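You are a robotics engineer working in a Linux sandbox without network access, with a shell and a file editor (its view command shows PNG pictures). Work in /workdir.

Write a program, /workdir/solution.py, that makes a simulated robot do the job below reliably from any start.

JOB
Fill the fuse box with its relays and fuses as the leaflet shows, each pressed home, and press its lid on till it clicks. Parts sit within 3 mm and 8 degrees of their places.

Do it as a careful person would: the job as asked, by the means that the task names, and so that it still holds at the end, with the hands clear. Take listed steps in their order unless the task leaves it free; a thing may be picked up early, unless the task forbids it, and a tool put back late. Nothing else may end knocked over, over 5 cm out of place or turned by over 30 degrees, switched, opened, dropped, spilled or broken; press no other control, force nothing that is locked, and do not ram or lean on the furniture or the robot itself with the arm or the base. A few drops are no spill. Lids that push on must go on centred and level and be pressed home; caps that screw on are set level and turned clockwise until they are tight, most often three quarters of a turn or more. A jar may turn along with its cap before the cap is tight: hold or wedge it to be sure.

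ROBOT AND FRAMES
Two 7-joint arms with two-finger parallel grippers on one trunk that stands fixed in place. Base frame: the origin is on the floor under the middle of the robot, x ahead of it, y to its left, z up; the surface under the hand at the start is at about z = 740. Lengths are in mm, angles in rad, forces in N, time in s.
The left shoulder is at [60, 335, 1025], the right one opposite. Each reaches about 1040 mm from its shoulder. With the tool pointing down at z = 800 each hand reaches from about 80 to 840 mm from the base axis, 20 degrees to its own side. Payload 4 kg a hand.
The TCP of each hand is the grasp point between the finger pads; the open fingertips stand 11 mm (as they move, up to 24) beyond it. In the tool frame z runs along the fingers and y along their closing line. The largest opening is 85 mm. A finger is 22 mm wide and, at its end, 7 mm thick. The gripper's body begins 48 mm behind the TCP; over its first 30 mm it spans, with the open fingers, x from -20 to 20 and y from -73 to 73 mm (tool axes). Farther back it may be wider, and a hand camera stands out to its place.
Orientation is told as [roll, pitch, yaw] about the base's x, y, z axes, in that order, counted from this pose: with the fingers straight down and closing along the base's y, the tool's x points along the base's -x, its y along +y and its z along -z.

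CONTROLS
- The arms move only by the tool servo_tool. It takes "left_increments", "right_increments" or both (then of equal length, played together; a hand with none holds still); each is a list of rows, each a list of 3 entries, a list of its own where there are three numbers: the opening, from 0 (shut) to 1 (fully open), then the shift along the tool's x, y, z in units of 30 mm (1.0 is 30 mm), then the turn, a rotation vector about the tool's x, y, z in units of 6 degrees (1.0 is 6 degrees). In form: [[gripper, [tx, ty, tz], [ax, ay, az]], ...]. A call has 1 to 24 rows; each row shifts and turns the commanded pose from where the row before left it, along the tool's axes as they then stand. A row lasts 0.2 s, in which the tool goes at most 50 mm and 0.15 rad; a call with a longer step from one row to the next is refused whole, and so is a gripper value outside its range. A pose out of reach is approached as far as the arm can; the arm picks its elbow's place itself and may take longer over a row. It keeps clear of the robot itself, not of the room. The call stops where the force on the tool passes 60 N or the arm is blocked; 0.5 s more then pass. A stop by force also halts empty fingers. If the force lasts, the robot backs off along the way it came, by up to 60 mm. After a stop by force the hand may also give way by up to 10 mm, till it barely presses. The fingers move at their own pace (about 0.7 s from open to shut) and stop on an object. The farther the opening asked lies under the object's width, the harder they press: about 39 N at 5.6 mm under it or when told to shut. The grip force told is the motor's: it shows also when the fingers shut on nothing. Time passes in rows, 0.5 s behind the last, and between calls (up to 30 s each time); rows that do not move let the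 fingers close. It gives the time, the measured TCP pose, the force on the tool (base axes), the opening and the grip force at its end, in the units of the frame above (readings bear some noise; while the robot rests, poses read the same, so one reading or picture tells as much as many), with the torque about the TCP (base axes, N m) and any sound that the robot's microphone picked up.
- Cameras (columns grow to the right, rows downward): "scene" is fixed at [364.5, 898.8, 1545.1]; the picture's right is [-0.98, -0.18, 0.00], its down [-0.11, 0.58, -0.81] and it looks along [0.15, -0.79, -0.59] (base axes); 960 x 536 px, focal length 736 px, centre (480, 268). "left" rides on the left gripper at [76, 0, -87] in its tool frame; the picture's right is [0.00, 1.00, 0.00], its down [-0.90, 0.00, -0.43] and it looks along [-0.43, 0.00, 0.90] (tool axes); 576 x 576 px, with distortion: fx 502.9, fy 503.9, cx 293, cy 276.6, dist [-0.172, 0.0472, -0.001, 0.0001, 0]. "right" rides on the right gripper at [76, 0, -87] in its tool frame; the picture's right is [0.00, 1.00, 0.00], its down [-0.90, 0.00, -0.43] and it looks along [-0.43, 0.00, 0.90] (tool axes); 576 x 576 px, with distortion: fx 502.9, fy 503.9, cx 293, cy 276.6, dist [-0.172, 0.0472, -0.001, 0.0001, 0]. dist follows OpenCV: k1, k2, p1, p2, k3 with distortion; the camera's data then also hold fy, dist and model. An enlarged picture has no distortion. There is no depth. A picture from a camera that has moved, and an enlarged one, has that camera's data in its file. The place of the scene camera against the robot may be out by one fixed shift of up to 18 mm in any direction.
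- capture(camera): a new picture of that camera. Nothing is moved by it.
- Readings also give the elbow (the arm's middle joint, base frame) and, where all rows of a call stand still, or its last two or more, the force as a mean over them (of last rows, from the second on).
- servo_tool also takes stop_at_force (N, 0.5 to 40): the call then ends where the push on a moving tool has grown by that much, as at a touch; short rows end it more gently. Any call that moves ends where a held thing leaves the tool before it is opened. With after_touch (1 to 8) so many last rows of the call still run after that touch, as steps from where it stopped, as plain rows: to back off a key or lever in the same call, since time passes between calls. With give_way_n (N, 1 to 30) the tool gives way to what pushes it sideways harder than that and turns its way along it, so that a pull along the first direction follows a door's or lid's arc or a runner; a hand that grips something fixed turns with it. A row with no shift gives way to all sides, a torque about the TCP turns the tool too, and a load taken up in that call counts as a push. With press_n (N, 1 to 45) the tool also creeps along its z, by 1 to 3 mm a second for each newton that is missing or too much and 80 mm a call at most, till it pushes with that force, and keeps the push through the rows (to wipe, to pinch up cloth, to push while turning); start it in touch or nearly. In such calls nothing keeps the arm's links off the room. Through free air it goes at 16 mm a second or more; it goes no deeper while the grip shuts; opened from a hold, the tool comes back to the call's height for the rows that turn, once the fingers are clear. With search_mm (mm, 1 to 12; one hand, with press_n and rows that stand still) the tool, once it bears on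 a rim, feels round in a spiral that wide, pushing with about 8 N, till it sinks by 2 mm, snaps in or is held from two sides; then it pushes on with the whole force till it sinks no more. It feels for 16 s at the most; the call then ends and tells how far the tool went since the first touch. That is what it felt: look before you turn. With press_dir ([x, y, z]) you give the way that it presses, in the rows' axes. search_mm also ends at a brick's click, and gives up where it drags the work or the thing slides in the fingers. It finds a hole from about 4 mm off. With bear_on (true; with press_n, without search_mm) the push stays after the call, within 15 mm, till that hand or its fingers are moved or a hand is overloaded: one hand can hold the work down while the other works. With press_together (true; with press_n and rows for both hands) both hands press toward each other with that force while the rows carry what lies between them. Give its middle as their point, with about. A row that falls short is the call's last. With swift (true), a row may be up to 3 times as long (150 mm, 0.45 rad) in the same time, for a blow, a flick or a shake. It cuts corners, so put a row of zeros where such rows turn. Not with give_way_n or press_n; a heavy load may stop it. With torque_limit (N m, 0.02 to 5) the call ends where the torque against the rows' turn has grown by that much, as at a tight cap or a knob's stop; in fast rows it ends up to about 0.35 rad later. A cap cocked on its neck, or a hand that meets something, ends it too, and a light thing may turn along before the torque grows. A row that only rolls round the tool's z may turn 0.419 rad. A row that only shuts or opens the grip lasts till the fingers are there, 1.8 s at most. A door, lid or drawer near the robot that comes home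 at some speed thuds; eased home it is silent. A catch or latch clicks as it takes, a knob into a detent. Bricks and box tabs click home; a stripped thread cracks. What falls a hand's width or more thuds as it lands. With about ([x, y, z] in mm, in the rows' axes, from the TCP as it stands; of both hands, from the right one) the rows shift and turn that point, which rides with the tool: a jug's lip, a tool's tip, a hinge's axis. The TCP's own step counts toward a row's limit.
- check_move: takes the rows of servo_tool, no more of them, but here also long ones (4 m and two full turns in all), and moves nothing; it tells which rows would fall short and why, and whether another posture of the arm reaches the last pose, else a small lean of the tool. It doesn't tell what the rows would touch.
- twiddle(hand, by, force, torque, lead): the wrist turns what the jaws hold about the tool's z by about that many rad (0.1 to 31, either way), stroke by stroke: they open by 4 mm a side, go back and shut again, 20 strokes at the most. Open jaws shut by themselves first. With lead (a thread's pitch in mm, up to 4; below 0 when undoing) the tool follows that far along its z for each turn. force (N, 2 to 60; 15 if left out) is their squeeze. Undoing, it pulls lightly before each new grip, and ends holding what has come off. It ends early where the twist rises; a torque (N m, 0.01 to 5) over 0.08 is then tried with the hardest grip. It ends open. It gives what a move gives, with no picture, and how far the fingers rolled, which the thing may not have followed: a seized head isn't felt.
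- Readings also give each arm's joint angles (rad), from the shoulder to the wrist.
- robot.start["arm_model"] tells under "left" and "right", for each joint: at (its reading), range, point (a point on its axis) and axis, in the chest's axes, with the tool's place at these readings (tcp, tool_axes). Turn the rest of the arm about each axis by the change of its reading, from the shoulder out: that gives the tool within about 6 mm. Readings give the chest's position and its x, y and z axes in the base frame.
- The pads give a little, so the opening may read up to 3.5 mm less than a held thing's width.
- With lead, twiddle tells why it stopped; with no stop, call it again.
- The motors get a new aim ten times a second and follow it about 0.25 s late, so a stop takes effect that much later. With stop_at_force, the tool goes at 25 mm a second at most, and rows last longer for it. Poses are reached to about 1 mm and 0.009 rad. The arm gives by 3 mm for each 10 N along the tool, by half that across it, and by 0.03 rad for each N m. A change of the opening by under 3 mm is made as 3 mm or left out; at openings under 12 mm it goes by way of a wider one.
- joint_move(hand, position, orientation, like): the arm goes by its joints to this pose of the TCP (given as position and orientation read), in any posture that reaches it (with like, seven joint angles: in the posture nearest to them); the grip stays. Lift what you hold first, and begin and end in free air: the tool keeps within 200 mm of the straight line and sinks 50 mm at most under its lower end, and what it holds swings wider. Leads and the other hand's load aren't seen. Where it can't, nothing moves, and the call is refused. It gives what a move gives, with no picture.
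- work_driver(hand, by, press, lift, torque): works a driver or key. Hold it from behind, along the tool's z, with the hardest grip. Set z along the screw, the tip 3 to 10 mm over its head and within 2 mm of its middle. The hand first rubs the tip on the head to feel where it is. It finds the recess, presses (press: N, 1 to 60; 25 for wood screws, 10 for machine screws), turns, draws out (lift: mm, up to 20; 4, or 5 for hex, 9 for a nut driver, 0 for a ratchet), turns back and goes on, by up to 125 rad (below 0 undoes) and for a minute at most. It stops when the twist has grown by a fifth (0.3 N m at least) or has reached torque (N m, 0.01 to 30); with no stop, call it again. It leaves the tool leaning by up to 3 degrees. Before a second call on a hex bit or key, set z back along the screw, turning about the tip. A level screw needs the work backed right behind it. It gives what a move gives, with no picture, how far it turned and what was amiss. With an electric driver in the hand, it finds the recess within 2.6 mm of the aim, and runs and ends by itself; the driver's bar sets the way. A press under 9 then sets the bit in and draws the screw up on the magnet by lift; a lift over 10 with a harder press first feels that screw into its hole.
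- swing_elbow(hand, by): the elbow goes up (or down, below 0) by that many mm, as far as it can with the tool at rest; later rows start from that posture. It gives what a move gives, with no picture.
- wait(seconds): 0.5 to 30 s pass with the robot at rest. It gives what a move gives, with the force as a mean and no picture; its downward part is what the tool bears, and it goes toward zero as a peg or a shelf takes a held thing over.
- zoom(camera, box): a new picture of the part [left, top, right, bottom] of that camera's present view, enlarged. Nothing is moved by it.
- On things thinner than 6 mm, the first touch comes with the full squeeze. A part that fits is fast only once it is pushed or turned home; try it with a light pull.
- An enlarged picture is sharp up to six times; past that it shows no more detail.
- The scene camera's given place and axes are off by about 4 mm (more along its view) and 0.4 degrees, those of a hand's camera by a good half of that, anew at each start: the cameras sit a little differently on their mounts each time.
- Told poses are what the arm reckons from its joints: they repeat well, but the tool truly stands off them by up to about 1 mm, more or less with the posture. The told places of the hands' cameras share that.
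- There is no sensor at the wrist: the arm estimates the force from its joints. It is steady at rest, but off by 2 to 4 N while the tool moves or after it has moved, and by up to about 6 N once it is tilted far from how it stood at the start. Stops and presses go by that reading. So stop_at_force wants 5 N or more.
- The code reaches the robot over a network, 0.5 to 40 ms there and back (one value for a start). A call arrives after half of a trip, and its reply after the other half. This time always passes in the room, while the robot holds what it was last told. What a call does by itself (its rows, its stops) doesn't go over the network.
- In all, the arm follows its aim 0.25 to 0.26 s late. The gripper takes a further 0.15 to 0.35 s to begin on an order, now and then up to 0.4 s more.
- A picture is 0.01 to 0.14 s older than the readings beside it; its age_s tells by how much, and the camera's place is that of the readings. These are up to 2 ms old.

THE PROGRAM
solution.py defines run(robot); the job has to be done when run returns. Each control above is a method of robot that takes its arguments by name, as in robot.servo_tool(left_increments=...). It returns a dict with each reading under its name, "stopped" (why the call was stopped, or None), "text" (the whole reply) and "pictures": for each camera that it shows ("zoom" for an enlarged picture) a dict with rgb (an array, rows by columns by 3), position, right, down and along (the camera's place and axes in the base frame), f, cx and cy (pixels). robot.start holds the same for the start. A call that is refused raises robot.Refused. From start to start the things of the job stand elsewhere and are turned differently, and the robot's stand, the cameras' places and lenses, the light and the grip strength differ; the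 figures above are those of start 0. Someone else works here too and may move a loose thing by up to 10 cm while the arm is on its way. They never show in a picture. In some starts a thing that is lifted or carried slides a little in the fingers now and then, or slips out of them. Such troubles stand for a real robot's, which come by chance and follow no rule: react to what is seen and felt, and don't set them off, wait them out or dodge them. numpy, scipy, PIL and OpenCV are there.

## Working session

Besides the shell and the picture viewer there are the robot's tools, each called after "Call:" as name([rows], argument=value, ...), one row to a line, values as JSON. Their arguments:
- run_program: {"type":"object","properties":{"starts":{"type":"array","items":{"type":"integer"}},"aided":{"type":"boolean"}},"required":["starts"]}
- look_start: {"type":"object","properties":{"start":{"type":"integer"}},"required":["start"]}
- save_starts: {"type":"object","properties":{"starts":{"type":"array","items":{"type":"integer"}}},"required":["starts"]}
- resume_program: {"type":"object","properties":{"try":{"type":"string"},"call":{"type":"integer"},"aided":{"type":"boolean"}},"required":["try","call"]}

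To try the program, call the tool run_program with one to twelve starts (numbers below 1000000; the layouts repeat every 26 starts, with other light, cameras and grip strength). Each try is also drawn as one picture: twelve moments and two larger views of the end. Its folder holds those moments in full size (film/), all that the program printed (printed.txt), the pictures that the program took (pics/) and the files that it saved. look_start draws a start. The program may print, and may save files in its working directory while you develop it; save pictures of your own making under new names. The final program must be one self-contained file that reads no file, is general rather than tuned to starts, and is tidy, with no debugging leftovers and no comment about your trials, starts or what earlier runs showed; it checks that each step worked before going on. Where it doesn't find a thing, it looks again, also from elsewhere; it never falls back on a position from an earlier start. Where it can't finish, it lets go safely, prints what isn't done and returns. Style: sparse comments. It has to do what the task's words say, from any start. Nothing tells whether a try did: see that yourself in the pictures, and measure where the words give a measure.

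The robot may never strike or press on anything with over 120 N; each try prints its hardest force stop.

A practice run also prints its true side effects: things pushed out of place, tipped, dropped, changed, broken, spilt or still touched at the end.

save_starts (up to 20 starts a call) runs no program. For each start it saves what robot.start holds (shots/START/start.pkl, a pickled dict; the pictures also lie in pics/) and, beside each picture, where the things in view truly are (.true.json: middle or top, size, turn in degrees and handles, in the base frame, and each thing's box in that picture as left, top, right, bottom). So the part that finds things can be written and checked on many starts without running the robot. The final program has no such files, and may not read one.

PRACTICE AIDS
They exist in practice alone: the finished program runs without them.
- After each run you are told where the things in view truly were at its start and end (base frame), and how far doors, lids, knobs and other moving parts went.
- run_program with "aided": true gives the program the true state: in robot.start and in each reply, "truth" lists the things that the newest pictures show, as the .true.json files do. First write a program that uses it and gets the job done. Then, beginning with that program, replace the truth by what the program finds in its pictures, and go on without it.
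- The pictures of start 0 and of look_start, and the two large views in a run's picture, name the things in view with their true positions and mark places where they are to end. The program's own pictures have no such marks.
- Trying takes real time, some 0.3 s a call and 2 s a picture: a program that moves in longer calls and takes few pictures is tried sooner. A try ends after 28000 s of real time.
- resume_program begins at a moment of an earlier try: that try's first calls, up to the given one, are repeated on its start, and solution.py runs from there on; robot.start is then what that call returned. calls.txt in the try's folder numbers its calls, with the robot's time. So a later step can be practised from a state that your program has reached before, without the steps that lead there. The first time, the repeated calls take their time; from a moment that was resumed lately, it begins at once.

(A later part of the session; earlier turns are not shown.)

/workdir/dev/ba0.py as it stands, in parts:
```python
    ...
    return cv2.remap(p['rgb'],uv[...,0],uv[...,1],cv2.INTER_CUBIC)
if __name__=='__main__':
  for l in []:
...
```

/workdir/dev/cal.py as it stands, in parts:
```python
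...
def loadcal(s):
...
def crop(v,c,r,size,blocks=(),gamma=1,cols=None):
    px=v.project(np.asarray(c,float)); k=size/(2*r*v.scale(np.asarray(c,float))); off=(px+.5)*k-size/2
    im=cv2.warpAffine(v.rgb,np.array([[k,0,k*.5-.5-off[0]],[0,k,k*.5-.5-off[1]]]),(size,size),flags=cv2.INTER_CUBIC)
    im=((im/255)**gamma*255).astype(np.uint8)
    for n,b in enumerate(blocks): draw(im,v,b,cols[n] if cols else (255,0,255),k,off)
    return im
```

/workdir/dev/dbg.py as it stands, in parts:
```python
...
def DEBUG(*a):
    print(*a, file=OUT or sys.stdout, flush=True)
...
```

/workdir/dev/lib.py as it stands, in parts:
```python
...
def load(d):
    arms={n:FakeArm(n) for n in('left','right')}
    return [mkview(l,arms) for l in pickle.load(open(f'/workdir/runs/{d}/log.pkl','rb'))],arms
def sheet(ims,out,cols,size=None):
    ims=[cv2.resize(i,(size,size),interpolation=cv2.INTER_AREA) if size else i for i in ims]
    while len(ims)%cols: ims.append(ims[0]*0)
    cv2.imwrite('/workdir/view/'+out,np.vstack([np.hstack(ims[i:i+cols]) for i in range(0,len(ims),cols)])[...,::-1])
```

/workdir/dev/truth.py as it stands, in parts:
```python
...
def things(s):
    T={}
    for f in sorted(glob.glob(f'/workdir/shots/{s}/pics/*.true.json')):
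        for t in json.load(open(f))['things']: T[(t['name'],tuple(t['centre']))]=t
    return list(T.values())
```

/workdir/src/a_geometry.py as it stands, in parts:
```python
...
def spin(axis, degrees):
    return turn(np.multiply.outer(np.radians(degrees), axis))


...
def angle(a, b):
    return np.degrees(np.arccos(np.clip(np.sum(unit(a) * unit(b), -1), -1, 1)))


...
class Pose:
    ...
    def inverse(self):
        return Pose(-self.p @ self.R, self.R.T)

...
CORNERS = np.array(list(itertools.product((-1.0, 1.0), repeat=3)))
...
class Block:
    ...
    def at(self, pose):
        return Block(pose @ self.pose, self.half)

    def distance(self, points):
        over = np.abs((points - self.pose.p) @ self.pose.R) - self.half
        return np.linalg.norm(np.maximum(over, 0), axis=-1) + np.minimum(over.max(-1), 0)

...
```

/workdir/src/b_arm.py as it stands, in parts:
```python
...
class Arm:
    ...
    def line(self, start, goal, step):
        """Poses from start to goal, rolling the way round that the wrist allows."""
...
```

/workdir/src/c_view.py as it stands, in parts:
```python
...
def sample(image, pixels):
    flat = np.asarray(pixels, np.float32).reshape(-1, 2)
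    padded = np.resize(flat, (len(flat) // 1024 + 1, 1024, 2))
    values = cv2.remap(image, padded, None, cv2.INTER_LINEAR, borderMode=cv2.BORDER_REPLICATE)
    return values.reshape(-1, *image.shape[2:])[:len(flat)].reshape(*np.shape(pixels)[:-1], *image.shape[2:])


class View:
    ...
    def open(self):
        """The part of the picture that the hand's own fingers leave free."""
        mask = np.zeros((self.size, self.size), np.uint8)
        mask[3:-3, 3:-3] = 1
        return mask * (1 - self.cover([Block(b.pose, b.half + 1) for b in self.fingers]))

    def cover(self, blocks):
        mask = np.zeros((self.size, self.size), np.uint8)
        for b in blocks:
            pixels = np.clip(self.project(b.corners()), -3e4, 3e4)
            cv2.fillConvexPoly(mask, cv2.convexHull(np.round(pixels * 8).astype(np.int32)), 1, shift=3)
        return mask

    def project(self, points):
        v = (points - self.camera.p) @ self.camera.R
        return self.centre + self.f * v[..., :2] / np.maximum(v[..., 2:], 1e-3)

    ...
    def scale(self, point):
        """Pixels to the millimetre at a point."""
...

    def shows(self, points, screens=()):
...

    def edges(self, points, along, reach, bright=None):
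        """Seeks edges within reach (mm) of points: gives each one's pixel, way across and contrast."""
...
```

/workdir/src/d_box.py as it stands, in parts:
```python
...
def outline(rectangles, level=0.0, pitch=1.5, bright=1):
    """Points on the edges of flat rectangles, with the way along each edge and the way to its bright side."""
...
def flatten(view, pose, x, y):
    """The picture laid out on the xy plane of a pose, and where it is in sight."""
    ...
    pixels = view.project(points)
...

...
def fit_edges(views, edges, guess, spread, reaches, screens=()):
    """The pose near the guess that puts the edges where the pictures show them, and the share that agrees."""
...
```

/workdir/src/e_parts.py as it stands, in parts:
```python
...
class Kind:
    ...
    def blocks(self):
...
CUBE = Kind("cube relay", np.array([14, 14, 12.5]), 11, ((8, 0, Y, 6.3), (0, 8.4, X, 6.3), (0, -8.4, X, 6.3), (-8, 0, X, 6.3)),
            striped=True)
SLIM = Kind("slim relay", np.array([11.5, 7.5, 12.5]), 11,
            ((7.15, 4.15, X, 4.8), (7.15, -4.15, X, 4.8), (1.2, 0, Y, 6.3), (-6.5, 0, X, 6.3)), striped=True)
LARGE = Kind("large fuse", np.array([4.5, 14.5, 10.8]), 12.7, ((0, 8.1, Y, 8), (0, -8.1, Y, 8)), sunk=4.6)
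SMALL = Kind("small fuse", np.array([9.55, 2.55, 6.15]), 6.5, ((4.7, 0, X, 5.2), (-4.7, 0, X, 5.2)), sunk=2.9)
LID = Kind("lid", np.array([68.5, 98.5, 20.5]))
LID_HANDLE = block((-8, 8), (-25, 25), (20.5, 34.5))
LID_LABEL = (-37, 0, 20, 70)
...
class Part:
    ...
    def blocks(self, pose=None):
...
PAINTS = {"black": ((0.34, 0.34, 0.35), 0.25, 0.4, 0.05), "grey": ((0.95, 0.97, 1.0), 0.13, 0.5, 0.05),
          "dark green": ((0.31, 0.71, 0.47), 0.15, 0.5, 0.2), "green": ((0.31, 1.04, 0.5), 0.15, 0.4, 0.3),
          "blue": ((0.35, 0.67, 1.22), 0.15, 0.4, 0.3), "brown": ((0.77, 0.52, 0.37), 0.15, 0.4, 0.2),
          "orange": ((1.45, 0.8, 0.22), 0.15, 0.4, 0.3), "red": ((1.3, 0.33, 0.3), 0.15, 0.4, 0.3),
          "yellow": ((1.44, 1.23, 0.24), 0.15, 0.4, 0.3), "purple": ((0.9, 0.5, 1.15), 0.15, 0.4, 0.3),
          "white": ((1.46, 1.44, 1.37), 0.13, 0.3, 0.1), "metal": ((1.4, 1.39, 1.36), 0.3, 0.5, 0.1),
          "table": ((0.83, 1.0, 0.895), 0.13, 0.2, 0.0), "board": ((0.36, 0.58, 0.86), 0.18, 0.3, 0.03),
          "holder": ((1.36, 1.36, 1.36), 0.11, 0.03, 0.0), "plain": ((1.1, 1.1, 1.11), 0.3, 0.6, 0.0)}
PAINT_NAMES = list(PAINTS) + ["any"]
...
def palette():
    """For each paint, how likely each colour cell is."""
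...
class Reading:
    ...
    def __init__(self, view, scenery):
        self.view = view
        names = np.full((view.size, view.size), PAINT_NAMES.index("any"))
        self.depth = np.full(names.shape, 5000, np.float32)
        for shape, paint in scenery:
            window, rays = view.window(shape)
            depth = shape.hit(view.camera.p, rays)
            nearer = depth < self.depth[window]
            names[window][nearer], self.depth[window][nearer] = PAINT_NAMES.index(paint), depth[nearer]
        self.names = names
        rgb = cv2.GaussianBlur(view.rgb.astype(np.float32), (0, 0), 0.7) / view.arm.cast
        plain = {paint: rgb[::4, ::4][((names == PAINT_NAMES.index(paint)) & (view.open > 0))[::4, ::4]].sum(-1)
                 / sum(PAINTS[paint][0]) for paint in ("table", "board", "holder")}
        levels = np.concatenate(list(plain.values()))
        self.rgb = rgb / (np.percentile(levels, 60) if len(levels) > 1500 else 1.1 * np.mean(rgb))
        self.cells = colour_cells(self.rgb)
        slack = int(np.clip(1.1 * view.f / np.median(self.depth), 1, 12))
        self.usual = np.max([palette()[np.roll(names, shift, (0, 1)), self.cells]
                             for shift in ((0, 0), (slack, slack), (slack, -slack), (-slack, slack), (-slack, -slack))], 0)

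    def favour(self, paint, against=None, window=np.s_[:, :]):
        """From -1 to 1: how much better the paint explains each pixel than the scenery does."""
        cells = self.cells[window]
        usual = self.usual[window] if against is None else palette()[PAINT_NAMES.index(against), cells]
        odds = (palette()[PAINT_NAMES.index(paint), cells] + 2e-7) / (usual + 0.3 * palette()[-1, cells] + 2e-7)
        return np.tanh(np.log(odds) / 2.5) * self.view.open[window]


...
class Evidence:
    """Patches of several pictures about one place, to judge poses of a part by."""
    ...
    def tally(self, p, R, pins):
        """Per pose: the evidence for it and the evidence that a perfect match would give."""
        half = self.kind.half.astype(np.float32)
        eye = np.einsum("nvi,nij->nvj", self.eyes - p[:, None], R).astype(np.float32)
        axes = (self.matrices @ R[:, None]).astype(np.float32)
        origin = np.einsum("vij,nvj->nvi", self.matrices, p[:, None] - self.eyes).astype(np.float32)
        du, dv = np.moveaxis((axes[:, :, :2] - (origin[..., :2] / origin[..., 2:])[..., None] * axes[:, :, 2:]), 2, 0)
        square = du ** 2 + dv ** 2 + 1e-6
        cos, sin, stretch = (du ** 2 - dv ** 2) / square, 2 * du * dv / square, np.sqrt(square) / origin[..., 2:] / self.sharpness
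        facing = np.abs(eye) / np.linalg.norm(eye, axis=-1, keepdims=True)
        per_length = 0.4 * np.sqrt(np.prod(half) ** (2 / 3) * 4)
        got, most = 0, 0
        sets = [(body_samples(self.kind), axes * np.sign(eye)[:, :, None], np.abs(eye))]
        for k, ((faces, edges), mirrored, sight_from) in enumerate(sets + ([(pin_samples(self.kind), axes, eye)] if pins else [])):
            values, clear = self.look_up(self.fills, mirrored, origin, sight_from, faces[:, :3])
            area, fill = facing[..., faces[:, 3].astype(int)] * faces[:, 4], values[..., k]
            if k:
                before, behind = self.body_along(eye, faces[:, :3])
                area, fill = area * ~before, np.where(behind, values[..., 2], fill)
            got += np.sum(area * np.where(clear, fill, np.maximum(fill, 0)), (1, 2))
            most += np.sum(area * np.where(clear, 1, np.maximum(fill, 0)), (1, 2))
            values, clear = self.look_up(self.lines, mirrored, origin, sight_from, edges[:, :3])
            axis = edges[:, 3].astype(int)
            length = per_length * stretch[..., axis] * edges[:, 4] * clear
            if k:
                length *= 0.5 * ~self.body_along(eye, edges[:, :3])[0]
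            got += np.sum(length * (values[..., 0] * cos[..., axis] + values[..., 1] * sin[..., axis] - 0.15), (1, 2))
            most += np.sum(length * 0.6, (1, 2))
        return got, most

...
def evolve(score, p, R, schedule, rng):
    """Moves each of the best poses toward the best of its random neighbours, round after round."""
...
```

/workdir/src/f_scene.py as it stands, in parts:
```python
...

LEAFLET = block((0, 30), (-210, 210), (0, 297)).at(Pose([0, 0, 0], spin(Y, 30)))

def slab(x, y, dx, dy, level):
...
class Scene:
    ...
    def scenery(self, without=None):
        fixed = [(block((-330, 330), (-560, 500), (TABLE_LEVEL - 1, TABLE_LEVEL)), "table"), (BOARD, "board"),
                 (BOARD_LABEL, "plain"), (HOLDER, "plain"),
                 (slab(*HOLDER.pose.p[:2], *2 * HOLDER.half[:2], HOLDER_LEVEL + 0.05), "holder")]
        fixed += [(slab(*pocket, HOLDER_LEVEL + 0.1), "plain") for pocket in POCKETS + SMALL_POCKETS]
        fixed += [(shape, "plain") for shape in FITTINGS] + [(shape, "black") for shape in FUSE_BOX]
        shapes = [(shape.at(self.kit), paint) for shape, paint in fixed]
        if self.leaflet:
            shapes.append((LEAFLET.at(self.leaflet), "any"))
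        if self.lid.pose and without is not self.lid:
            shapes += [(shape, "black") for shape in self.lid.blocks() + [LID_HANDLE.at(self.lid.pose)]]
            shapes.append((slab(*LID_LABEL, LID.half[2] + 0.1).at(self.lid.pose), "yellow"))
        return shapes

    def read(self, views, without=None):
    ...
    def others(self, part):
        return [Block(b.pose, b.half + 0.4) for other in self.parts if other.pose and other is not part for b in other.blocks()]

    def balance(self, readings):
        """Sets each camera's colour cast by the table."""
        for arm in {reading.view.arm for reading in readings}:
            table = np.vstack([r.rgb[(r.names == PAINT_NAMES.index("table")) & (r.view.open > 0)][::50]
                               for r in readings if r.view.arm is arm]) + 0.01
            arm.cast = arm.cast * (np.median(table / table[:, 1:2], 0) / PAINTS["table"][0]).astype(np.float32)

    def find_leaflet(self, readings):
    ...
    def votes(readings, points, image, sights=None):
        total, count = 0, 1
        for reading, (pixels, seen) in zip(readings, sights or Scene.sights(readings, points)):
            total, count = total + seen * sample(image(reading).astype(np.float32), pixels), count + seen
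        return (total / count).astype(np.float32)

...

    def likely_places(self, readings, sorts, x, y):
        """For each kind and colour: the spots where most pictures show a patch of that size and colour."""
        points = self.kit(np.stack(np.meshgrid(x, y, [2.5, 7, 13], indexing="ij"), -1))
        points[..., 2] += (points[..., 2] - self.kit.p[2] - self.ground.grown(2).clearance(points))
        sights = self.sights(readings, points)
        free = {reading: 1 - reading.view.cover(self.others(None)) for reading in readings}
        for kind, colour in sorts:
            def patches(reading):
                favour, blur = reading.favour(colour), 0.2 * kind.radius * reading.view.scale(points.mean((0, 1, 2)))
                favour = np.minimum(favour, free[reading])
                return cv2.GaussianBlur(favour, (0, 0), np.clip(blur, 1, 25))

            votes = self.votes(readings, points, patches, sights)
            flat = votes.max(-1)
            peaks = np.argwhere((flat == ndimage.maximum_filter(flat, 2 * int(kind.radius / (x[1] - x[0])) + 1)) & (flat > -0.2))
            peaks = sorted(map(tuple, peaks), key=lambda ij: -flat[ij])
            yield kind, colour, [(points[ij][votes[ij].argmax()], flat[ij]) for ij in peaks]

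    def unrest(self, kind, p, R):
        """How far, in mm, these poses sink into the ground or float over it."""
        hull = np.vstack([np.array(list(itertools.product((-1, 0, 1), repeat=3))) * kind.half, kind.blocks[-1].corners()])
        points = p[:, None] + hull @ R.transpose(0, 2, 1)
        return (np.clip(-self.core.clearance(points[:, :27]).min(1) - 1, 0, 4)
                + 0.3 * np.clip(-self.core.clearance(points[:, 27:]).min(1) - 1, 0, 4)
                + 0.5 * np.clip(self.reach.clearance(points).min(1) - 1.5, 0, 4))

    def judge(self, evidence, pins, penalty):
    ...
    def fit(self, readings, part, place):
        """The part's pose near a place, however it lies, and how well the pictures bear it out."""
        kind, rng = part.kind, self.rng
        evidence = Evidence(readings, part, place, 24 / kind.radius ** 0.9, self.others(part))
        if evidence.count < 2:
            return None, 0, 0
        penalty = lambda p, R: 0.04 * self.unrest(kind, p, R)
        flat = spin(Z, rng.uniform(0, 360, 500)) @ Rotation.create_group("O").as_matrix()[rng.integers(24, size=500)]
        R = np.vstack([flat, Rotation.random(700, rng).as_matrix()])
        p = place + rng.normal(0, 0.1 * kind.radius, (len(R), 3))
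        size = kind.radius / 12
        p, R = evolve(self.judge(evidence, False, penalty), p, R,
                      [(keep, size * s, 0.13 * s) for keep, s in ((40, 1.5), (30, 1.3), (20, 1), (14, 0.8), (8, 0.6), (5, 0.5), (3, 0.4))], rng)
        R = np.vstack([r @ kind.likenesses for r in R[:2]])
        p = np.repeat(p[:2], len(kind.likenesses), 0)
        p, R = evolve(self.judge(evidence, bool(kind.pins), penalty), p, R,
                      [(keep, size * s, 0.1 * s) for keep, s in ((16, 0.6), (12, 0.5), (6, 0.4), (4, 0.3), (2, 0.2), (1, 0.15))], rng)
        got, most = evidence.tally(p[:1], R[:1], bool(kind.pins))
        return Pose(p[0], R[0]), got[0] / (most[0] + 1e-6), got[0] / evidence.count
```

```bash
cd /workdir && python - <<'E'
p='/workdir/src/f_scene.py'; s=open(p).read()
a=s.index("    def likely_places"); b=s.index("    def unrest")
s=s[:a]+'''    def likely_places(self, readings, points, sights, part):
        """The spots where most pictures show a patch of the part's size and colour."""
        others = self.others(part)

        def patches(reading):
            blur = 0.2 * part.kind.radius * reading.view.scale(points.mean((0, 1, 2)))
            favour = np.minimum(reading.favour(part.colour), 1 - reading.view.cover(others))
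            return cv2.GaussianBlur(favour, (0, 0), np.clip(blur, 1, 25))

        votes = self.votes(readings, points, patches, sights)
        flat = votes.max(-1)
        peaks = np.argwhere((flat == ndimage.maximum_filter(flat, 2 * int(part.kind.radius / 3) + 1)) & (flat > 0.05))
        return [points[ij][votes[ij].argmax()] for ij in sorted(map(tuple, peaks), key=lambda ij: -flat[ij])]

    def locate(self, readings, missing, x=(-300, 240), y=(-480, 520)):
        """Seeks the missing parts in a stretch of the kit's frame, the bigger ones first."""
        levels = [-41.5, -37, -33, -28, -23, -17.5, -12, -6, 3, 12]
        points = self.kit(np.stack(np.meshgrid(np.arange(*x, 3), np.arange(*y, 3), levels, indexing="ij"), -1))
        sights = self.sights(readings, points)
        for kind in (LID, CUBE, SLIM, LARGE, SMALL):
            wanted, fits = [part for part in missing if part.kind is kind], []
            for colour, part in {part.colour: part for part in wanted}.items():
                count = sum(other.colour == colour for other in wanted)
                for place in self.likely_places(readings, points, sights, part)[:count + 2]:
                    fits.append((*self.fit(readings, part, place), colour))
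            for pose, match, colour in sorted(fits, key=lambda fit: -fit[1]):
                part = next((part for part in wanted if part.colour == colour and not part.pose), None)
                if part and match > 0.2 and all(shape.distance(pose.p) > 1 for shape in self.others(part)):
                    part.pose, part.match = pose, match
            DEBUG(kind.name, [(c, None if p is None else p.p.round().tolist(), round(float(m), 2)) for p, m, c in fits]) if fits else 0

'''+s[b:]
s=s.replace("total, count = 0, 1\n","total, count = -0.2, 1\n")
s=s.replace('''        return [Block(b.pose, b.half + 0.4) for other in self.parts if other.pose and other is not part for b in other.blocks()]
''','''        shapes = [Block(b.pose, b.half + (2 if other is self.lid else 0.4))
                  for other in self.parts + [self.lid] if other.pose and other is not part for b in other.blocks()]
        return shapes + [Block(self.leaflet @ LEAFLET.pose, LEAFLET.half + 5)] if self.leaflet else shapes
''')
s=s.replace("return None, 0, 0","return None, 0").replace(", got[0] / evidence.count\n","\n")
open(p,'w').write(s)
E
cat > dev/p1.py <<'E'
exec(open('/workdir/dev/cal.py').read())
import time
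cv2.setNumThreads(1)
def truth_of(s,vs):
    T={}
    for t in things(s)+[v.tag[1] for v in vs if v.tag[0]=='part']:
        if not any(t['name']==u['name'] and np.linalg.norm(np.subtract(t['centre'],u['centre']))<6 for u in T.values()): T[(t['name'],tuple(t['centre']))]=t
    return list(T.values())
def tname(p): return (f"{p.kind.name.split()[0]} {p.colour} fuse" if 'fuse' in p.kind.name else f"{p.colour.split()[-1]} {p.kind.name}")
def report(s,sc,vs):
    T=truth_of(s,vs); errs=[]
    for p in sc.parts:
        if not p.pose: print('   MISSING',p,[(t['centre'],t['tilt']) for t in T if t['name']==tname(p)]); continue
        c=p.pose([0,0,-p.kind.pin_length/2]); ts=[t for t in T if t['name']==tname(p)]
        if not ts: print('   no truth',p,c); continue
        t=min(ts,key=lambda t:np.linalg.norm(c-t['centre'])); e=c-t['centre']; da=angle(p.pose.R[:,2],Z)-t['tilt']
        errs.append([*e,da])
        if np.linalg.norm(e)>2.2 or abs(da)>6 or p.match<.3: print('   BAD',p,c,t['centre'],e,'tilt',t['tilt'],round(da),round(p.match,2))
    print(s,'err median',np.median(np.abs(errs),0),'minmatch',round(min(p.match for p in sc.parts),2),flush=True)
if __name__=='__main__':
  for s in map(int,sys.argv[1:]):
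    OUT=open(f'/tmp/dbg{s}.txt','w')
    vs,arms,kit=loadcal(s); S=[v for v in vs if v.tag in('first','survey')]
    t=time.time(); sc=Scene(kit); sc.balance(sc.read(S[::3])); Rd=sc.read(S)
    lk=sc.find_leaflet(Rd); sc.locate(Rd,[sc.lid]); Rd=sc.read(S); sc.locate(Rd,sc.parts)
    print(s,'t',round(time.time()-t),'leaf',round(lk),(kit.inverse()@sc.leaflet).p.round(),'lid',sc.lid.pose and ((kit.inverse()@sc.lid.pose).p.round(),angle(sc.lid.pose.R[:,2],Z).round(),round(float(sc.lid.match),2)))
    report(s,sc,vs)
    pk=lambda P:P and (P.p,P.R)
    pickle.dump(dict(kit=pk(kit),leaflet=pk(sc.leaflet),lid=pk(sc.lid.pose),parts=[(pk(p.pose),p.match) for p in sc.parts],cast={n:a.cast for n,a in arms.items()}),open(f'/tmp/scene{s}.pkl','wb'))
E
export OMP_NUM_THREADS=1 OPENBLAS_NUM_THREADS=1; (python dev/p1.py 0 1 2 3 4 5 6 7 8 9 10 11 > /tmp/o1 2>&1 & python dev/p1.py 12 13 14 15 16 17 18 19 20 21 23 24 > /tmp/o2 2>&1; wait); cat /tmp/o1 /tmp/o2 | sed 's/array//g;s/np.float64//g'
```

```text
0 t 31 leaf 861 [199.  -1. -44.] lid (([  18., -245.,   -6.]), (175.0), 0.66)
   BAD orange large fuse [603.95  58.47 768.71] [604.0, 58.0, 765.0] [-0.05  0.47  3.71] tilt 3 1 0.68
0 err median [0.4  0.33 0.16 0.51] minmatch 0.55
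1 t 28 leaf 1026 [227.   2. -44.] lid (([  75., -257.,  -15.]), (1.0), 0.91)
   BAD green large fuse [654.5  195.84 768.99] [654.0, 196.0, 765.0] [ 0.5  -0.16  3.99] tilt 3 1 0.66
1 err median [0.29 0.28 0.22 0.68] minmatch 0.5
2 t 26 leaf 1059 [213. 113. -44.] lid (([  23., -252.,  -14.]), (179.0), 0.83)
   BAD grey cube relay [710.79  93.46 764.2 ] [711.0, 93.0, 762.0] [-0.21  0.46  2.2 ] tilt 90 2 0.58
   BAD orange large fuse [518.7  -13.14 754.66] [518.0, -14.0, 752.0] [0.7  0.86 2.66] tilt 90 -3 0.69
   BAD green large fuse [502.41  75.04 754.63] [502.0, 75.0, 752.0] [0.41 0.04 2.63] tilt 90 -2 0.56
   BAD red small fuse [483.29 -33.05 744.74] [482.0, -34.0, 743.0] [1.29 0.95 1.74] tilt 90 0 0.62
   BAD white small fuse [481.32 114.74 745.19] [481.0, 115.0, 743.0] [ 0.32 -0.26  2.19] tilt 90 -17 0.65
   BAD red small fuse [471.84  29.22 744.83] [471.0, 29.0, 743.0] [0.84 0.22 1.83] tilt 90 7 0.56
   BAD purple small fuse [588.45  19.67 776.46] [588.0, 19.0, 768.0] [0.45 0.67 8.46] tilt 1 176 0.43
2 err median [0.4  0.63 1.75 1.46] minmatch 0.37
3 t 26 leaf 772 [215. -80. -44.] lid (([  89., -262.,  -13.]), (2.0), 0.76)
   BAD green large fuse [604.05  96.01 768.78] [604.0, 96.0, 765.0] [0.05 0.01 3.78] tilt 3 0 0.59
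3 err median [0.22 0.21 0.27 0.43] minmatch 0.43
4 t 27 leaf 896 [208.  85. -44.] lid (([   8., -241.,  -12.]), (2.0), 0.55)
   BAD black cube relay [ 705.04 -496.62  792.38] [744.0, -128.0, 758.0] [ -38.96 -368.62   34.38] tilt 180 -118 0.64
4 err median [0.34 0.37 0.56 1.12] minmatch 0.33
5 t 24 leaf 1092 [224. -40. -44.] lid (([  -9., -258.,  -14.]), (179.0), 0.81)
   MISSING white small fuse [([551.0, 155.0, 751.0], 90)]
   BAD purple small fuse [620.33 185.36 742.52] [620.0, 186.0, 743.0] [ 0.33 -0.64 -0.48] tilt 90 -6 0.61
5 err median [0.54 0.51 0.48 1.33] minmatch 0.0
6 t 25 leaf 1104 [197.  16. -44.] lid (([  26., -207.,  -10.]), (175.0), 0.36)
6 err median [0.48 0.65 1.05 1.17] minmatch 0.43
7 t 28 leaf 999 [201. -60. -44.] lid (([  40., -240.,  -11.]), (2.0), 0.73)
7 err median [0.61 0.41 0.37 0.62] minmatch 0.51
8 t 29 leaf 1087 [222.  60. -44.] lid (([ 113., -275.,  -16.]), (3.0), 0.63)
   BAD black cube relay [ 635.21 -455.34  734.71] [683.0, 34.0, 762.0] [ -47.79 -489.34  -27.29] tilt 90 76 0.51
   BAD red large fuse [595.19 285.06 745.93] [595.0, 283.0, 747.0] [ 0.19  2.06 -1.07] tilt 98 -3 0.62
8 err median [0.53 0.93 0.73 1.07] minmatch 0.41
9 t 27 leaf 1133 [214.  18. -44.] lid (([  84., -254.,  -11.]), (3.0), 0.7)
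9 err median [0.28 0.16 0.85 0.46] minmatch 0.53
10 t 25 leaf 1035 [233.  22. -44.] lid (([  72., -264.,  -13.]), (2.0), 0.78)
   MISSING grey cube relay [([713.0, 178.0, 772.0], 0)]
   MISSING white small fuse [([655.0, 228.0, 768.0], 0)]
   BAD blue small fuse [553.59  81.1  751.54] [553.0, 81.0, 751.0] [0.59 0.1  0.54] tilt 90 14 0.31
10 err median [0.5  0.26 0.7  0.44] minmatch 0.0
11 t 28 leaf 939 [193.  -6. -44.] lid (([  23., -209.,   -7.]), (173.0), 0.33)
   BAD dark green cube relay [663.78 227.62 774.11] [663.0, 228.0, 772.0] [ 0.78 -0.38  2.11] tilt 0 1 0.79
11 err median [0.52 0.21 1.35 0.67] minmatch 0.42
12 t 28 leaf 1022 [206.  40. -44.] lid (([  15., -292.,  -15.]), (0.0), 0.83)
   BAD red large fuse [604.05 183.97 768.8 ] [604.0, 184.0, 765.0] [ 0.05 -0.03  3.8 ] tilt 3 1 0.66
12 err median [0.3  0.15 0.26 0.37] minmatch 0.48
13 t 26 leaf 1091 [213.  16. -44.] lid (([ 104., -284.,  -12.]), (177.0), 0.63)
13 err median [0.44 0.38 0.55 0.59] minmatch 0.45
14 t 26 leaf 1042 [220. -48. -44.] lid (([   1., -236.,  -11.]), (2.0), 0.68)
   MISSING grey cube relay [([663.0, 28.0, 772.0], 0)]
14 err median [0.37 0.17 0.34 1.08] minmatch 0.0
15 t 26 leaf 793 [231. -20. -44.] lid (([  85., -237.,  -13.]), (178.0), 0.68)
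15 err median [0.28 0.21 0.95 0.82] minmatch 0.55
16 t 26 leaf 998 [221.  -6. -44.] lid (([  87., -258.,  -14.]), (1.0), 0.85)
16 err median [0.38 0.17 0.31 0.89] minmatch 0.49
17 t 26 leaf 1062 [219. -12. -44.] lid (([  69., -233.,  -16.]), (179.0), 0.78)
17 err median [0.28 0.88 0.74 0.9 ] minmatch 0.43
18 t 25 leaf 861 [225.  12. -44.] lid (([ 100., -237.,  -14.]), (178.0), 0.82)
18 err median [0.26 0.67 0.83 0.92] minmatch 0.49
19 t 26 leaf 1144 [209.  -8. -44.] lid (([  30., -241.,  -15.]), (2.0), 0.72)
   BAD black cube relay [ 305.14 -168.49  757.33] [649.0, -282.0, 762.0] [-343.86  113.51   -4.67] tilt 90 -2 0.84
   BAD grey cube relay [662.93 128.31 783.15] [663.0, 128.0, 772.0] [-0.07  0.31 11.15] tilt 0 179 0.45
19 err median [0.14 0.26 0.43 0.98] minmatch 0.36
20 t 26 leaf 891 [228. -54. -44.] lid (([ 106., -236.,  -15.]), (178.0), 0.55)
20 err median [0.3  0.31 0.59 0.66] minmatch 0.45
21 t 29 leaf 982 [219. -52. -44.] lid (([  39., -223.,  -14.]), (179.0), 0.75)
21 err median [0.28 0.39 0.99 0.45] minmatch 0.46
23 t 25 leaf 1148 [203.  -2. -44.] lid (([  27., -273.,  -14.]), (1.0), 0.81)
   MISSING white small fuse [([458.0, 173.0, 743.0], 90)]
   BAD blue small fuse [506.47  22.3  751.92] [507.0, 22.0, 751.0] [-0.53  0.3   0.92] tilt 90 1 0.3
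23 err median [0.64 0.22 0.69 0.97] minmatch 0.0
24 t 29 leaf 1118 [203. -27. -44.] lid (([   1., -234.,  -12.]), (178.0), 0.66)
24 err median [0.33 0.12 0.34 1.03] minmatch 0.49
```

```bash
cd /workdir && grep -h "cube\|small" /tmp/dbg10.txt /tmp/dbg14.txt /tmp/dbg23.txt /tmp/dbg5.txt | sed "s/('\(red\|blue\|yellow\|purple\|dark green\)', \[[^]]*\], [-0-9.]*),\? \?//g" ; cat >> dev/cal.py <<'E'
def loadscene(s):
    vs,arms,kit=loadcal(s); d=pickle.load(open(f'/tmp/scene{s}.pkl','rb')); up=lambda P:P and Pose(*P)
    sc=Scene(kit); sc.leaflet=up(d['leaflet']); sc.lid.pose=up(d['lid'])
    for p,(P,m) in zip(sc.parts,d['parts']): p.pose=up(P); p.match=m
    for n,a in arms.items(): a.cast=d['cast'][n]
    return vs,arms,sc
def cropmap(v,m,c,r,size):
    import copy; w=copy.copy(v); w.rgb=np.dstack([(np.clip(-m,0,1)*255),np.clip(m,0,1)*255,m*0]).astype(np.uint8); return crop(w,c,r,size)
E
cat > /tmp/a.py <<'E'
exec(open('/workdir/dev/cal.py').read())
ims=[]
for s,c,col in ((10,[713,178,778],'grey'),(14,[663,28,778],'grey'),(10,[655,228,771],'white'),(5,[551,155,751],'white'),(23,[458,173,743],'white')):
    vs,arms,sc=loadscene(s); c=np.array(c,float)
    S=[v for v in vs if v.tag in('first','survey') and v.shows(c+CORNERS*8).all()][-6:]
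    S=(S*6)[:6]
    for r in sc.read(S): ims+=[crop(r.view,c,35,160),cropmap(r.view,r.favour(col),c,35,160)]
sheet(ims,'a.png',12)
E
python /tmp/a.py
```

```text
cube relay [('black', [796.0, -8.0, 753.0], 0.68), ('black', [713.0, 128.0, 777.0], 0.72), ('black', [546.0, -443.0, 729.0], -0.06), ('black', None, 0.0), ('grey', [713.0, 153.0, 779.0], 0.18), ('grey', [796.0, -8.0, 753.0], 0.4), ('grey', [713.0, 128.0, 777.0], 0.63)]
small fuse [('white', [591.0, -90.0, 790.0], -0.01), ]
cube relay [('black', [743.0, -110.0, 754.0], 0.66), ('black', [663.0, -22.0, 778.0], 0.71), ('black', [309.0, -425.0, 778.0], 0.48), ('black', None, 0.0), ('grey', [663.0, 5.0, 777.0], 0.13), ('grey', [743.0, -110.0, 754.0], 0.4), ('grey', [665.0, -30.0, 778.0], 0.12)]
small fuse [('white', [505.0, -73.0, 751.0], 0.55), ('white', [541.0, -238.0, 790.0], 0.05), ('white', [622.0, -218.0, 790.0], 0.03), ]
cube relay [('black', [752.0, -125.0, 755.0], 0.67), ('black', [730.0, 1.0, 759.0], 0.67), ('black', [335.0, -344.0, 799.0], 0.58), ('black', [323.0, 185.0, 755.0], 0.04), ('grey', [740.0, 156.0, 755.0], 0.46), ('grey', [752.0, -125.0, 755.0], 0.39), ('grey', [730.0, 2.0, 759.0], 0.41)]
small fuse []
cube relay [('black', [782.0, -149.0, 757.0], 0.71), ('black', [799.0, -60.0, 754.0], 0.73), ('grey', [755.0, 107.0, 762.0], 0.64), ('grey', [799.0, -60.0, 754.0], 0.46), ('grey', [782.0, -149.0, 757.0], 0.42)]
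small fuse [('white', [555.0, 153.0, 751.0], 0.18), ]
```

View /workdir/view/a.png

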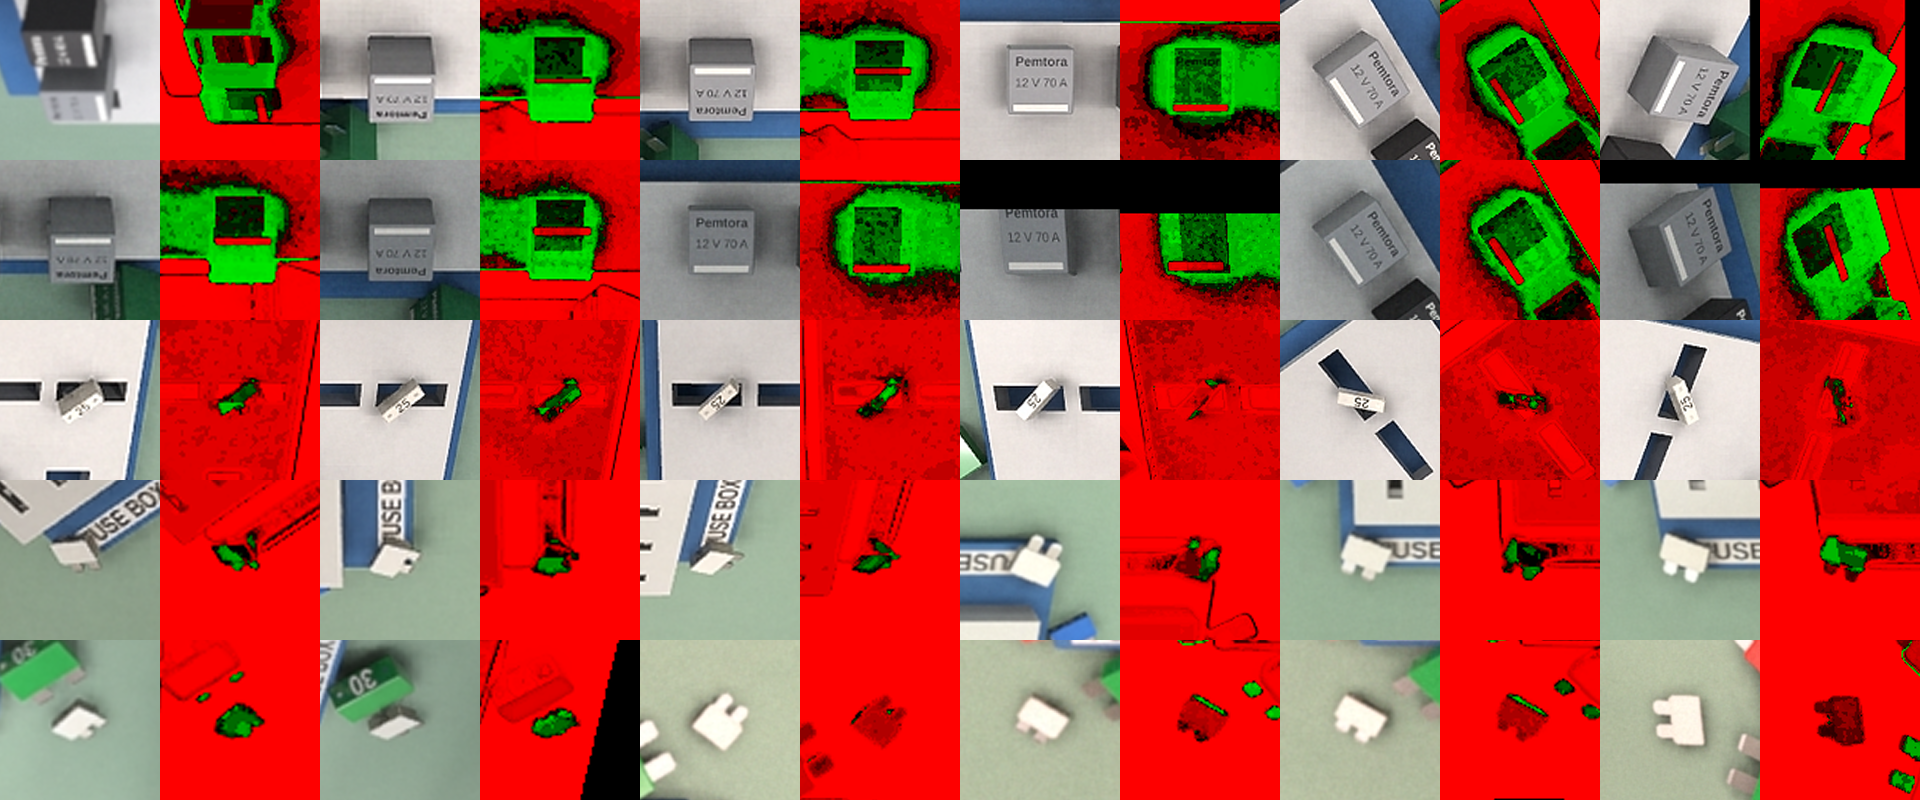

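```bash
cd /workdir && python - <<'E'
p='/workdir/src/e_parts.py'; s=open(p).read()
s=s.replace('''"white": ((1.46, 1.44, 1.37), 0.13, 0.3, 0.1)''','''"white": ((1.46, 1.44, 1.39), 0.13, 0.3, 0.2)''')
s=s.replace('''"holder": ((1.36, 1.36, 1.36), 0.11, 0.03, 0.0), "plain": ((1.1, 1.1, 1.11), 0.3, 0.6, 0.0)}''','''"holder": ((1.33, 1.33, 1.33), 0.14, 0.1, 0.0), "plain": ((1.1, 1.1, 1.11), 0.3, 0.6, 0.0),
          "shade": ((0.55, 0.57, 0.6), 0.3, 0.4, 0.0)}''')
s=s.replace('''        rgb = cv2.GaussianBlur(view.rgb.astype(np.float32), (0, 0), 0.7) / view.arm.cast
''','''        rgb = cv2.GaussianBlur(view.rgb.astype(np.float32), (0, 0), 0.7)
        rgb /= 1 + (view.arm.cast - 1) * np.clip((255 - rgb.min(-1, keepdims=True)) / 50, 0, 1)
''')
s=s.replace('''        odds = (palette()[PAINT_NAMES.index(paint), cells] + 2e-7) / (usual + 0.3 * palette()[-1, cells] + 2e-7)
        return np.tanh(np.log(odds) / 2.5) * self.view.open[window]''','''        own = palette()[PAINT_NAMES.index(paint), cells] + 2e-7
        odds = own / (np.minimum(usual, 1.5e-3) + 0.3 * palette()[-1, cells] + 2e-7)
        return np.tanh(np.log(odds) / 2.5) * self.view.open[window]''')
s=s.replace("area, fill = area * ~before, np.where(behind, values[..., 2], fill)","area, fill = area * ~before, np.where(behind, values[..., 2], fill) - 0.25")
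open(p,'w').write(s)
p='/workdir/src/f_scene.py'; s=open(p).read()
s=s.replace('''(BOARD_LABEL, "plain"), (HOLDER, "plain"),''','''(BOARD_LABEL, "plain"), (HOLDER, "shade"),''').replace('''HOLDER_LEVEL + 0.1), "plain")''','''HOLDER_LEVEL + 0.1), "shade")''')
s=s.replace('''            arm.cast = arm.cast * (np.median(table / table[:, 1:2], 0) / PAINTS["table"][0]).astype(np.float32)''','''            arm.cast = arm.cast * (np.median(table / table[:, 1:2], 0) / PAINTS["table"][0]).astype(np.float32)''')
a=s.index("    def locate"); b=s.index("    def unrest")
s=s[:a]+'''    def locate(self, readings, missing, x=(-300, 240), y=(-480, 520)):
        """Seeks the missing parts in a stretch of the kit's frame, the bigger ones first."""
        x = np.arange(max(x[0], TABLE_FRONT - self.kit.p[0]), x[1], 3)
        points = self.kit(np.stack(np.meshgrid(x, np.arange(*y, 3), [-41.5, -37, -33, -28, -23, -17.5, -12, -6, 3, 12],
                                               indexing="ij"), -1))
        sights = self.sights(readings, points)
        for kind, (extra, least) in itertools.product((CUBE, SLIM, LARGE, SMALL), ((1, 0.42), (7, 0.2))):
            wanted, fits = [part for part in missing if part.kind is kind and not part.pose], []
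            for colour, part in {part.colour: part for part in wanted}.items():
                count = sum(other.colour == colour for other in wanted)
                for place in self.likely_places(readings, points, sights, part)[:count + extra]:
                    fits.append((*self.fit(readings, part, place), colour))
            for pose, match, colour in sorted(fits, key=lambda fit: -fit[1]):
                part = next((part for part in wanted if part.colour == colour and not part.pose), None)
                if part and match > least and all(shape.distance(pose.p) > 1 for shape in self.others(part)):
                    part.pose, part.match = pose, match
            DEBUG(kind.name, [(c, None if p is None else p.p.round().tolist(), round(float(m), 2)) for p, m, c in fits]) if fits else 0

    def find_lid(self, readings):
        """Finds the lid by its yellow label, then fits its dark body and the label's edges."""
        x, y = np.arange(-280, 280, 2), np.arange(-560, 560, 2)
        points = self.kit(np.stack(np.meshgrid(x, y, BOARD_LEVEL + 2 * LID.half[2], indexing="ij"), -1)[:, :, 0])
        free = {r: r.view.cover(self.others(self.lid)) == 0 for r in readings}
        yellow = self.votes(readings, points, lambda r: r.favour("yellow").clip(0) * free[r])
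        i, j = np.unravel_index(cv2.GaussianBlur(yellow, (0, 0), 7).argmax(), yellow.shape)
        R = spin(Z, np.arange(0, 360, 5))
        p = points[i, j] - R @ [LID_LABEL[0], 0, LID.half[2]]
        evidence = Evidence(readings, self.lid, points[i, j], 1.0, self.others(self.lid))
        if evidence.count < 2:
            return False
        score = self.judge(evidence, False, lambda p, R: 0.003 * np.linalg.norm(p + R @ [LID_LABEL[0], 0, LID.half[2]] - points[i, j], axis=1))
        p, R = evolve(score, p, R, [(keep, 4 * s, 0.03 * s) for keep, s in ((12, 1), (8, 1), (4, 0.7), (2, 0.5), (1, 0.3), (1, 0.2))], self.rng)
        views = [r.view for r in readings if r.view.shows(points[i, j][None])[0] and angle(r.view.camera.p - points[i, j], Z) < 50]
        pose, share = fit_edges(views, LID_EDGES, Pose(p[0], R[0]), np.r_[3, 3, 3, 0.02, 0.02, 0.05], (3, 2, 1.2))
        got, most = evidence.tally(pose.p[None], pose.R[None], False)
        self.lid.match = got[0] / most[0]
        DEBUG("lid", p[0], pose.p, share, len(views), self.lid.match)
        self.lid.pose = pose if self.lid.match > 0.3 and share > 0.3 else None
        return self.lid.pose is not None

'''+s[b:]
s=s.replace("(flat > 0.05))","(flat > -0.25))").replace("2 * int(part.kind.radius / 3) + 1","2 * int(part.kind.radius / 5) + 1")
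s=s.replace("LEAFLET = block","TABLE_FRONT = 345.0\nLID_EDGES = outline([LID_LABEL], LID.half[2], 2)\nLEAFLET = block")
s=s.replace("if evidence.count < 2:\n            return None, 0","if evidence.count < min(3, len(readings)):\n            return None, 0")
open(p,'w').write(s)
p='/workdir/dev/p1.py'; s=open(p).read()
s=s.replace("sc.locate(Rd,[sc.lid])","sc.find_lid(Rd)").replace("np.linalg.norm(e)>2.2 or abs(da)>6","np.linalg.norm(e)>3 or abs(da)>8")
open(p,'w').write(s)
E
cat > /tmp/a.py <<'E'
exec(open('/workdir/dev/cal.py').read())
ims=[]
for s in (0,6,11,3,8,4,13,18):
    vs,arms,sc=loadscene(s); sc.lid.pose=None
    for p in sc.parts: p.pose=None
    S=[v for v in vs if v.tag in('first','survey')]
    sc.find_lid(sc.read(S)); P=sc.lid.pose
    if not P: continue
    print(s,(sc.kit.inverse()@P).p,angle(P.R[:,2],Z))
    S.sort(key=lambda v:-v.shows(P(CORNERS*LID.half)).sum()-v.shows(P(CORNERS*[50,50,20])).sum())
    ims+=[crop(v,P.p,135,480,sc.lid.blocks()+[LID_HANDLE.at(P),slab(*LID_LABEL,20.5).at(P)],gamma=.6) for v in S[:1]]
sheet(ims,'a.png',4)
E
python /tmp/a.py
```

```text
lid [ 617.65 -435.93  769.26] [ 617.32 -436.61  770.48] 3.522222222222222 4 0.7916087
0 [  18.71 -246.89  -13.74] 1.732185682408081
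lid [ 650.07 -376.81  769.9 ] [ 649.85 -377.93  770.96] 3.088888888888889 4 0.7984807
6 [   0.13 -238.38  -14.03] 2.1235091456227315
lid [ 598.71 -327.3   770.88] [ 598.35 -328.82  772.67] 2.7 4 0.7724457
11 [   0.04 -238.67  -13.  ] 2.2263201720750287
lid [461.77 406.18 771.68] [461.7  407.12 772.16] 0.14444444444444443 1 -0.28409612
lid [ 718.58 -355.15  768.93] [ 715.66 -352.52  774.47] 1.7444444444444445 3 0.67212546
8 [  68.49 -262.89   -9.69] 1.231615440191933Traceback (most recent call last):
  File "/tmp/a.py", line 7, in <module>
    sc.find_lid(sc.read(S)); P=sc.lid.pose
    ~~~~~~~~~~~^^^^^^^^^^^^
  File "/workdir/src/f_scene.py", line 169, in find_lid
    pose, share = fit_edges(views, LID_EDGES, Pose(p[0], R[0]), np.r_[3, 3, 3, 0.02, 0.02, 0.05], (3, 2, 1.2))
                  ~~~~~~~~~^^^^^^^^^^^^^^^^^^^^^^^^^^^^^^^^^^^^^^^^^^^^^^^^^^^^^^^^^^^^^^^^^^^^^^^^^^^^^^^^^^^
  File "/workdir/src/d_box.py", line 80, in fit_edges
    points = np.vstack([s[0] for s in sightings])
    return _nx.concatenate(arrs, 0, dtype=dtype, casting=casting)
           ~~~~~~~~~~~~~~~^^^^^^^^^^^^^^^^^^^^^^^^^^^^^^^^^^^^^^^
ValueError: need at least one array to concatenate
```

View /workdir/view/a.png

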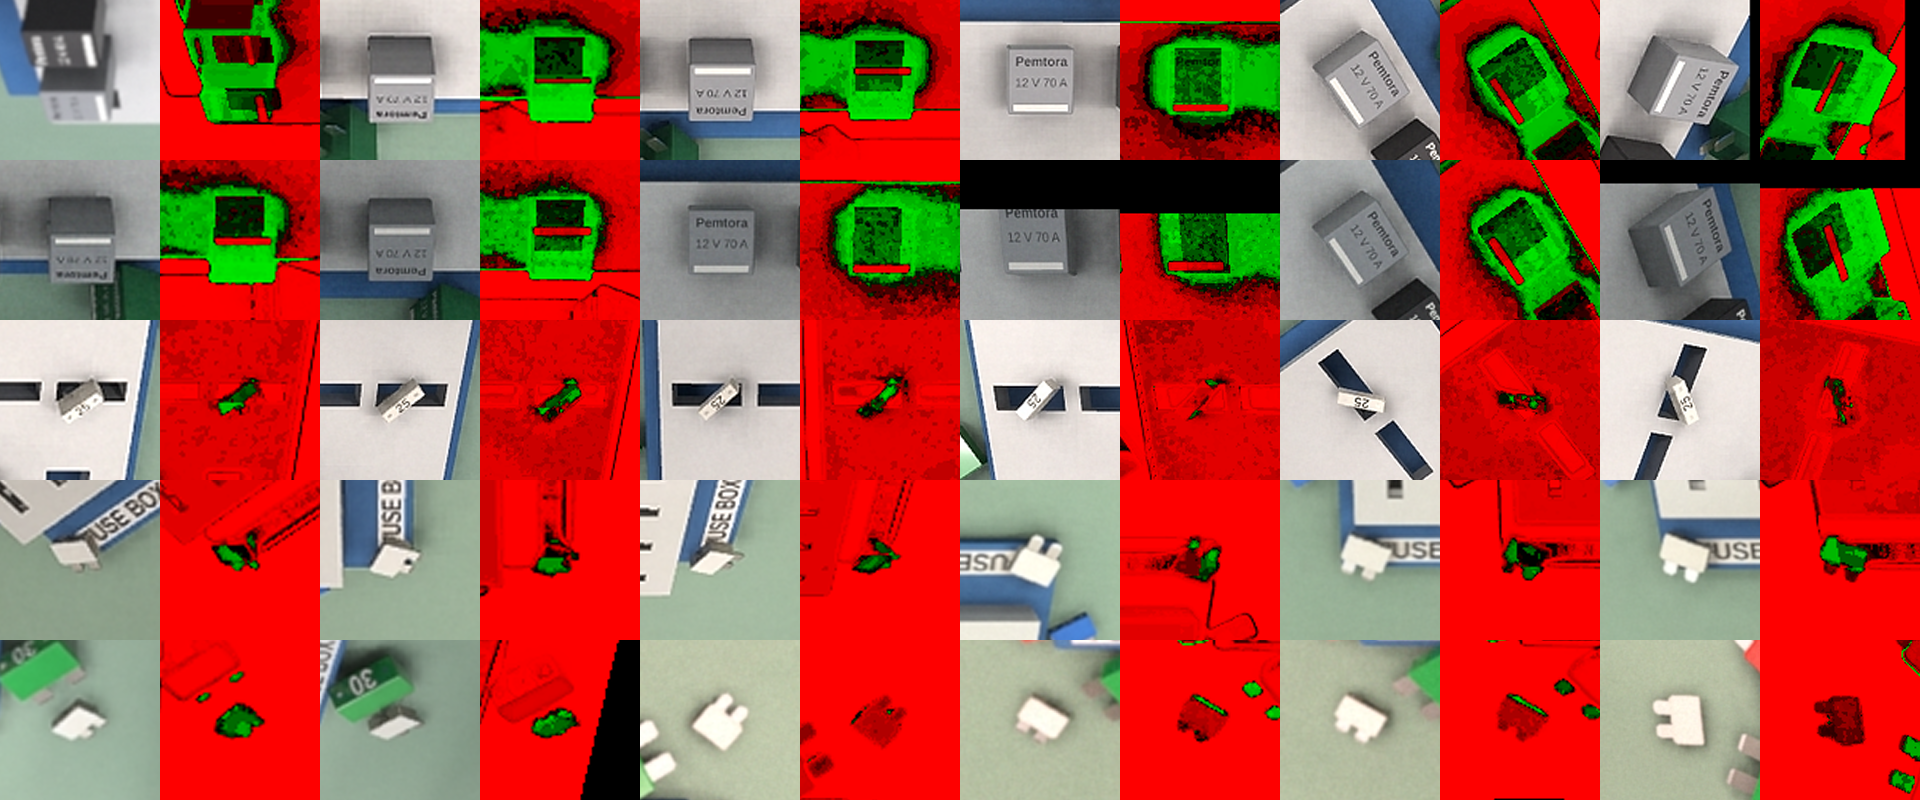

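```bash
cd /workdir && cat > /tmp/a.py <<'E'
exec(open('/workdir/dev/cal.py').read())
ims=[]
def grid(im,k,half):
    im=np.clip(im,0,255).astype(np.uint8).copy(); st=2 if half<30 else 10
    for t in range(-half,half+1,st):
        i=int((half-t)*k); L=14 if t%(5*st)==0 else 7
        cv2.line(im,(0,i),(L,i),(255,0,255)); cv2.line(im,(i,0),(i,L),(255,0,255))
    return im
for s,idx in ((0,3),(1,5),(16,4),(11,1)):
    vs,arms,sc=loadscene(s); p=sc.parts[idx]
    Zs=[v for v in vs if v.tag[0]=='part' and np.linalg.norm(p.pose.p-v.tag[1]['centre'])<12]
    v=min(Zs,key=lambda v:angle(v.camera.p-p.pose.p,p.pose.R[:,2]))
    P,m=sc.fit(sc.read(Zs),p,p.pose.p); print(p,m,angle(P.R[:,2],Z))
    g=np.arange(20,-20,-.1); ims.append(grid(flatten(v,P@Pose([0,0,12.5]),g,g)[0],10,20))
for s in (6,11,14,24):
    vs,arms,sc=loadscene(s); P=sc.kit@Pose([0,-238,5]); S=[v for v in vs if v.tag in('first','survey')]
    S=[v for v in S if v.shows(P([[-37,35,0],[-37,-35,0],[60,90,0],[-60,90,0]])).all()]
    g=np.arange(100,-100,-.5)
    for v in S[:1]:
        r=sc.read([v])[0]; print(np.median(sample(r.rgb,v.project(P([[-37,y,0] for y in (25,28,31,-25,-28,-31)]))),0))
    ims.append(grid(np.mean([flatten(v,P,g,g)[0] for v in S[-2:]],0)*1.5,2,100))
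sheet(ims,'a.png',4)
E
python /tmp/a.py
```

```text
grey cube relay 0.65603095 1.340662281193554
brown slim relay 0.88669765 0.16092492614162948
blue slim relay 0.96859634 0.6760349081919507
dark green cube relay 0.86737657 0.6213856644396449
[1.5  1.28 0.28]
[1.37 1.27 0.4 ]
[1.41 1.2  0.26]
[1.49 1.27 0.3 ]
```

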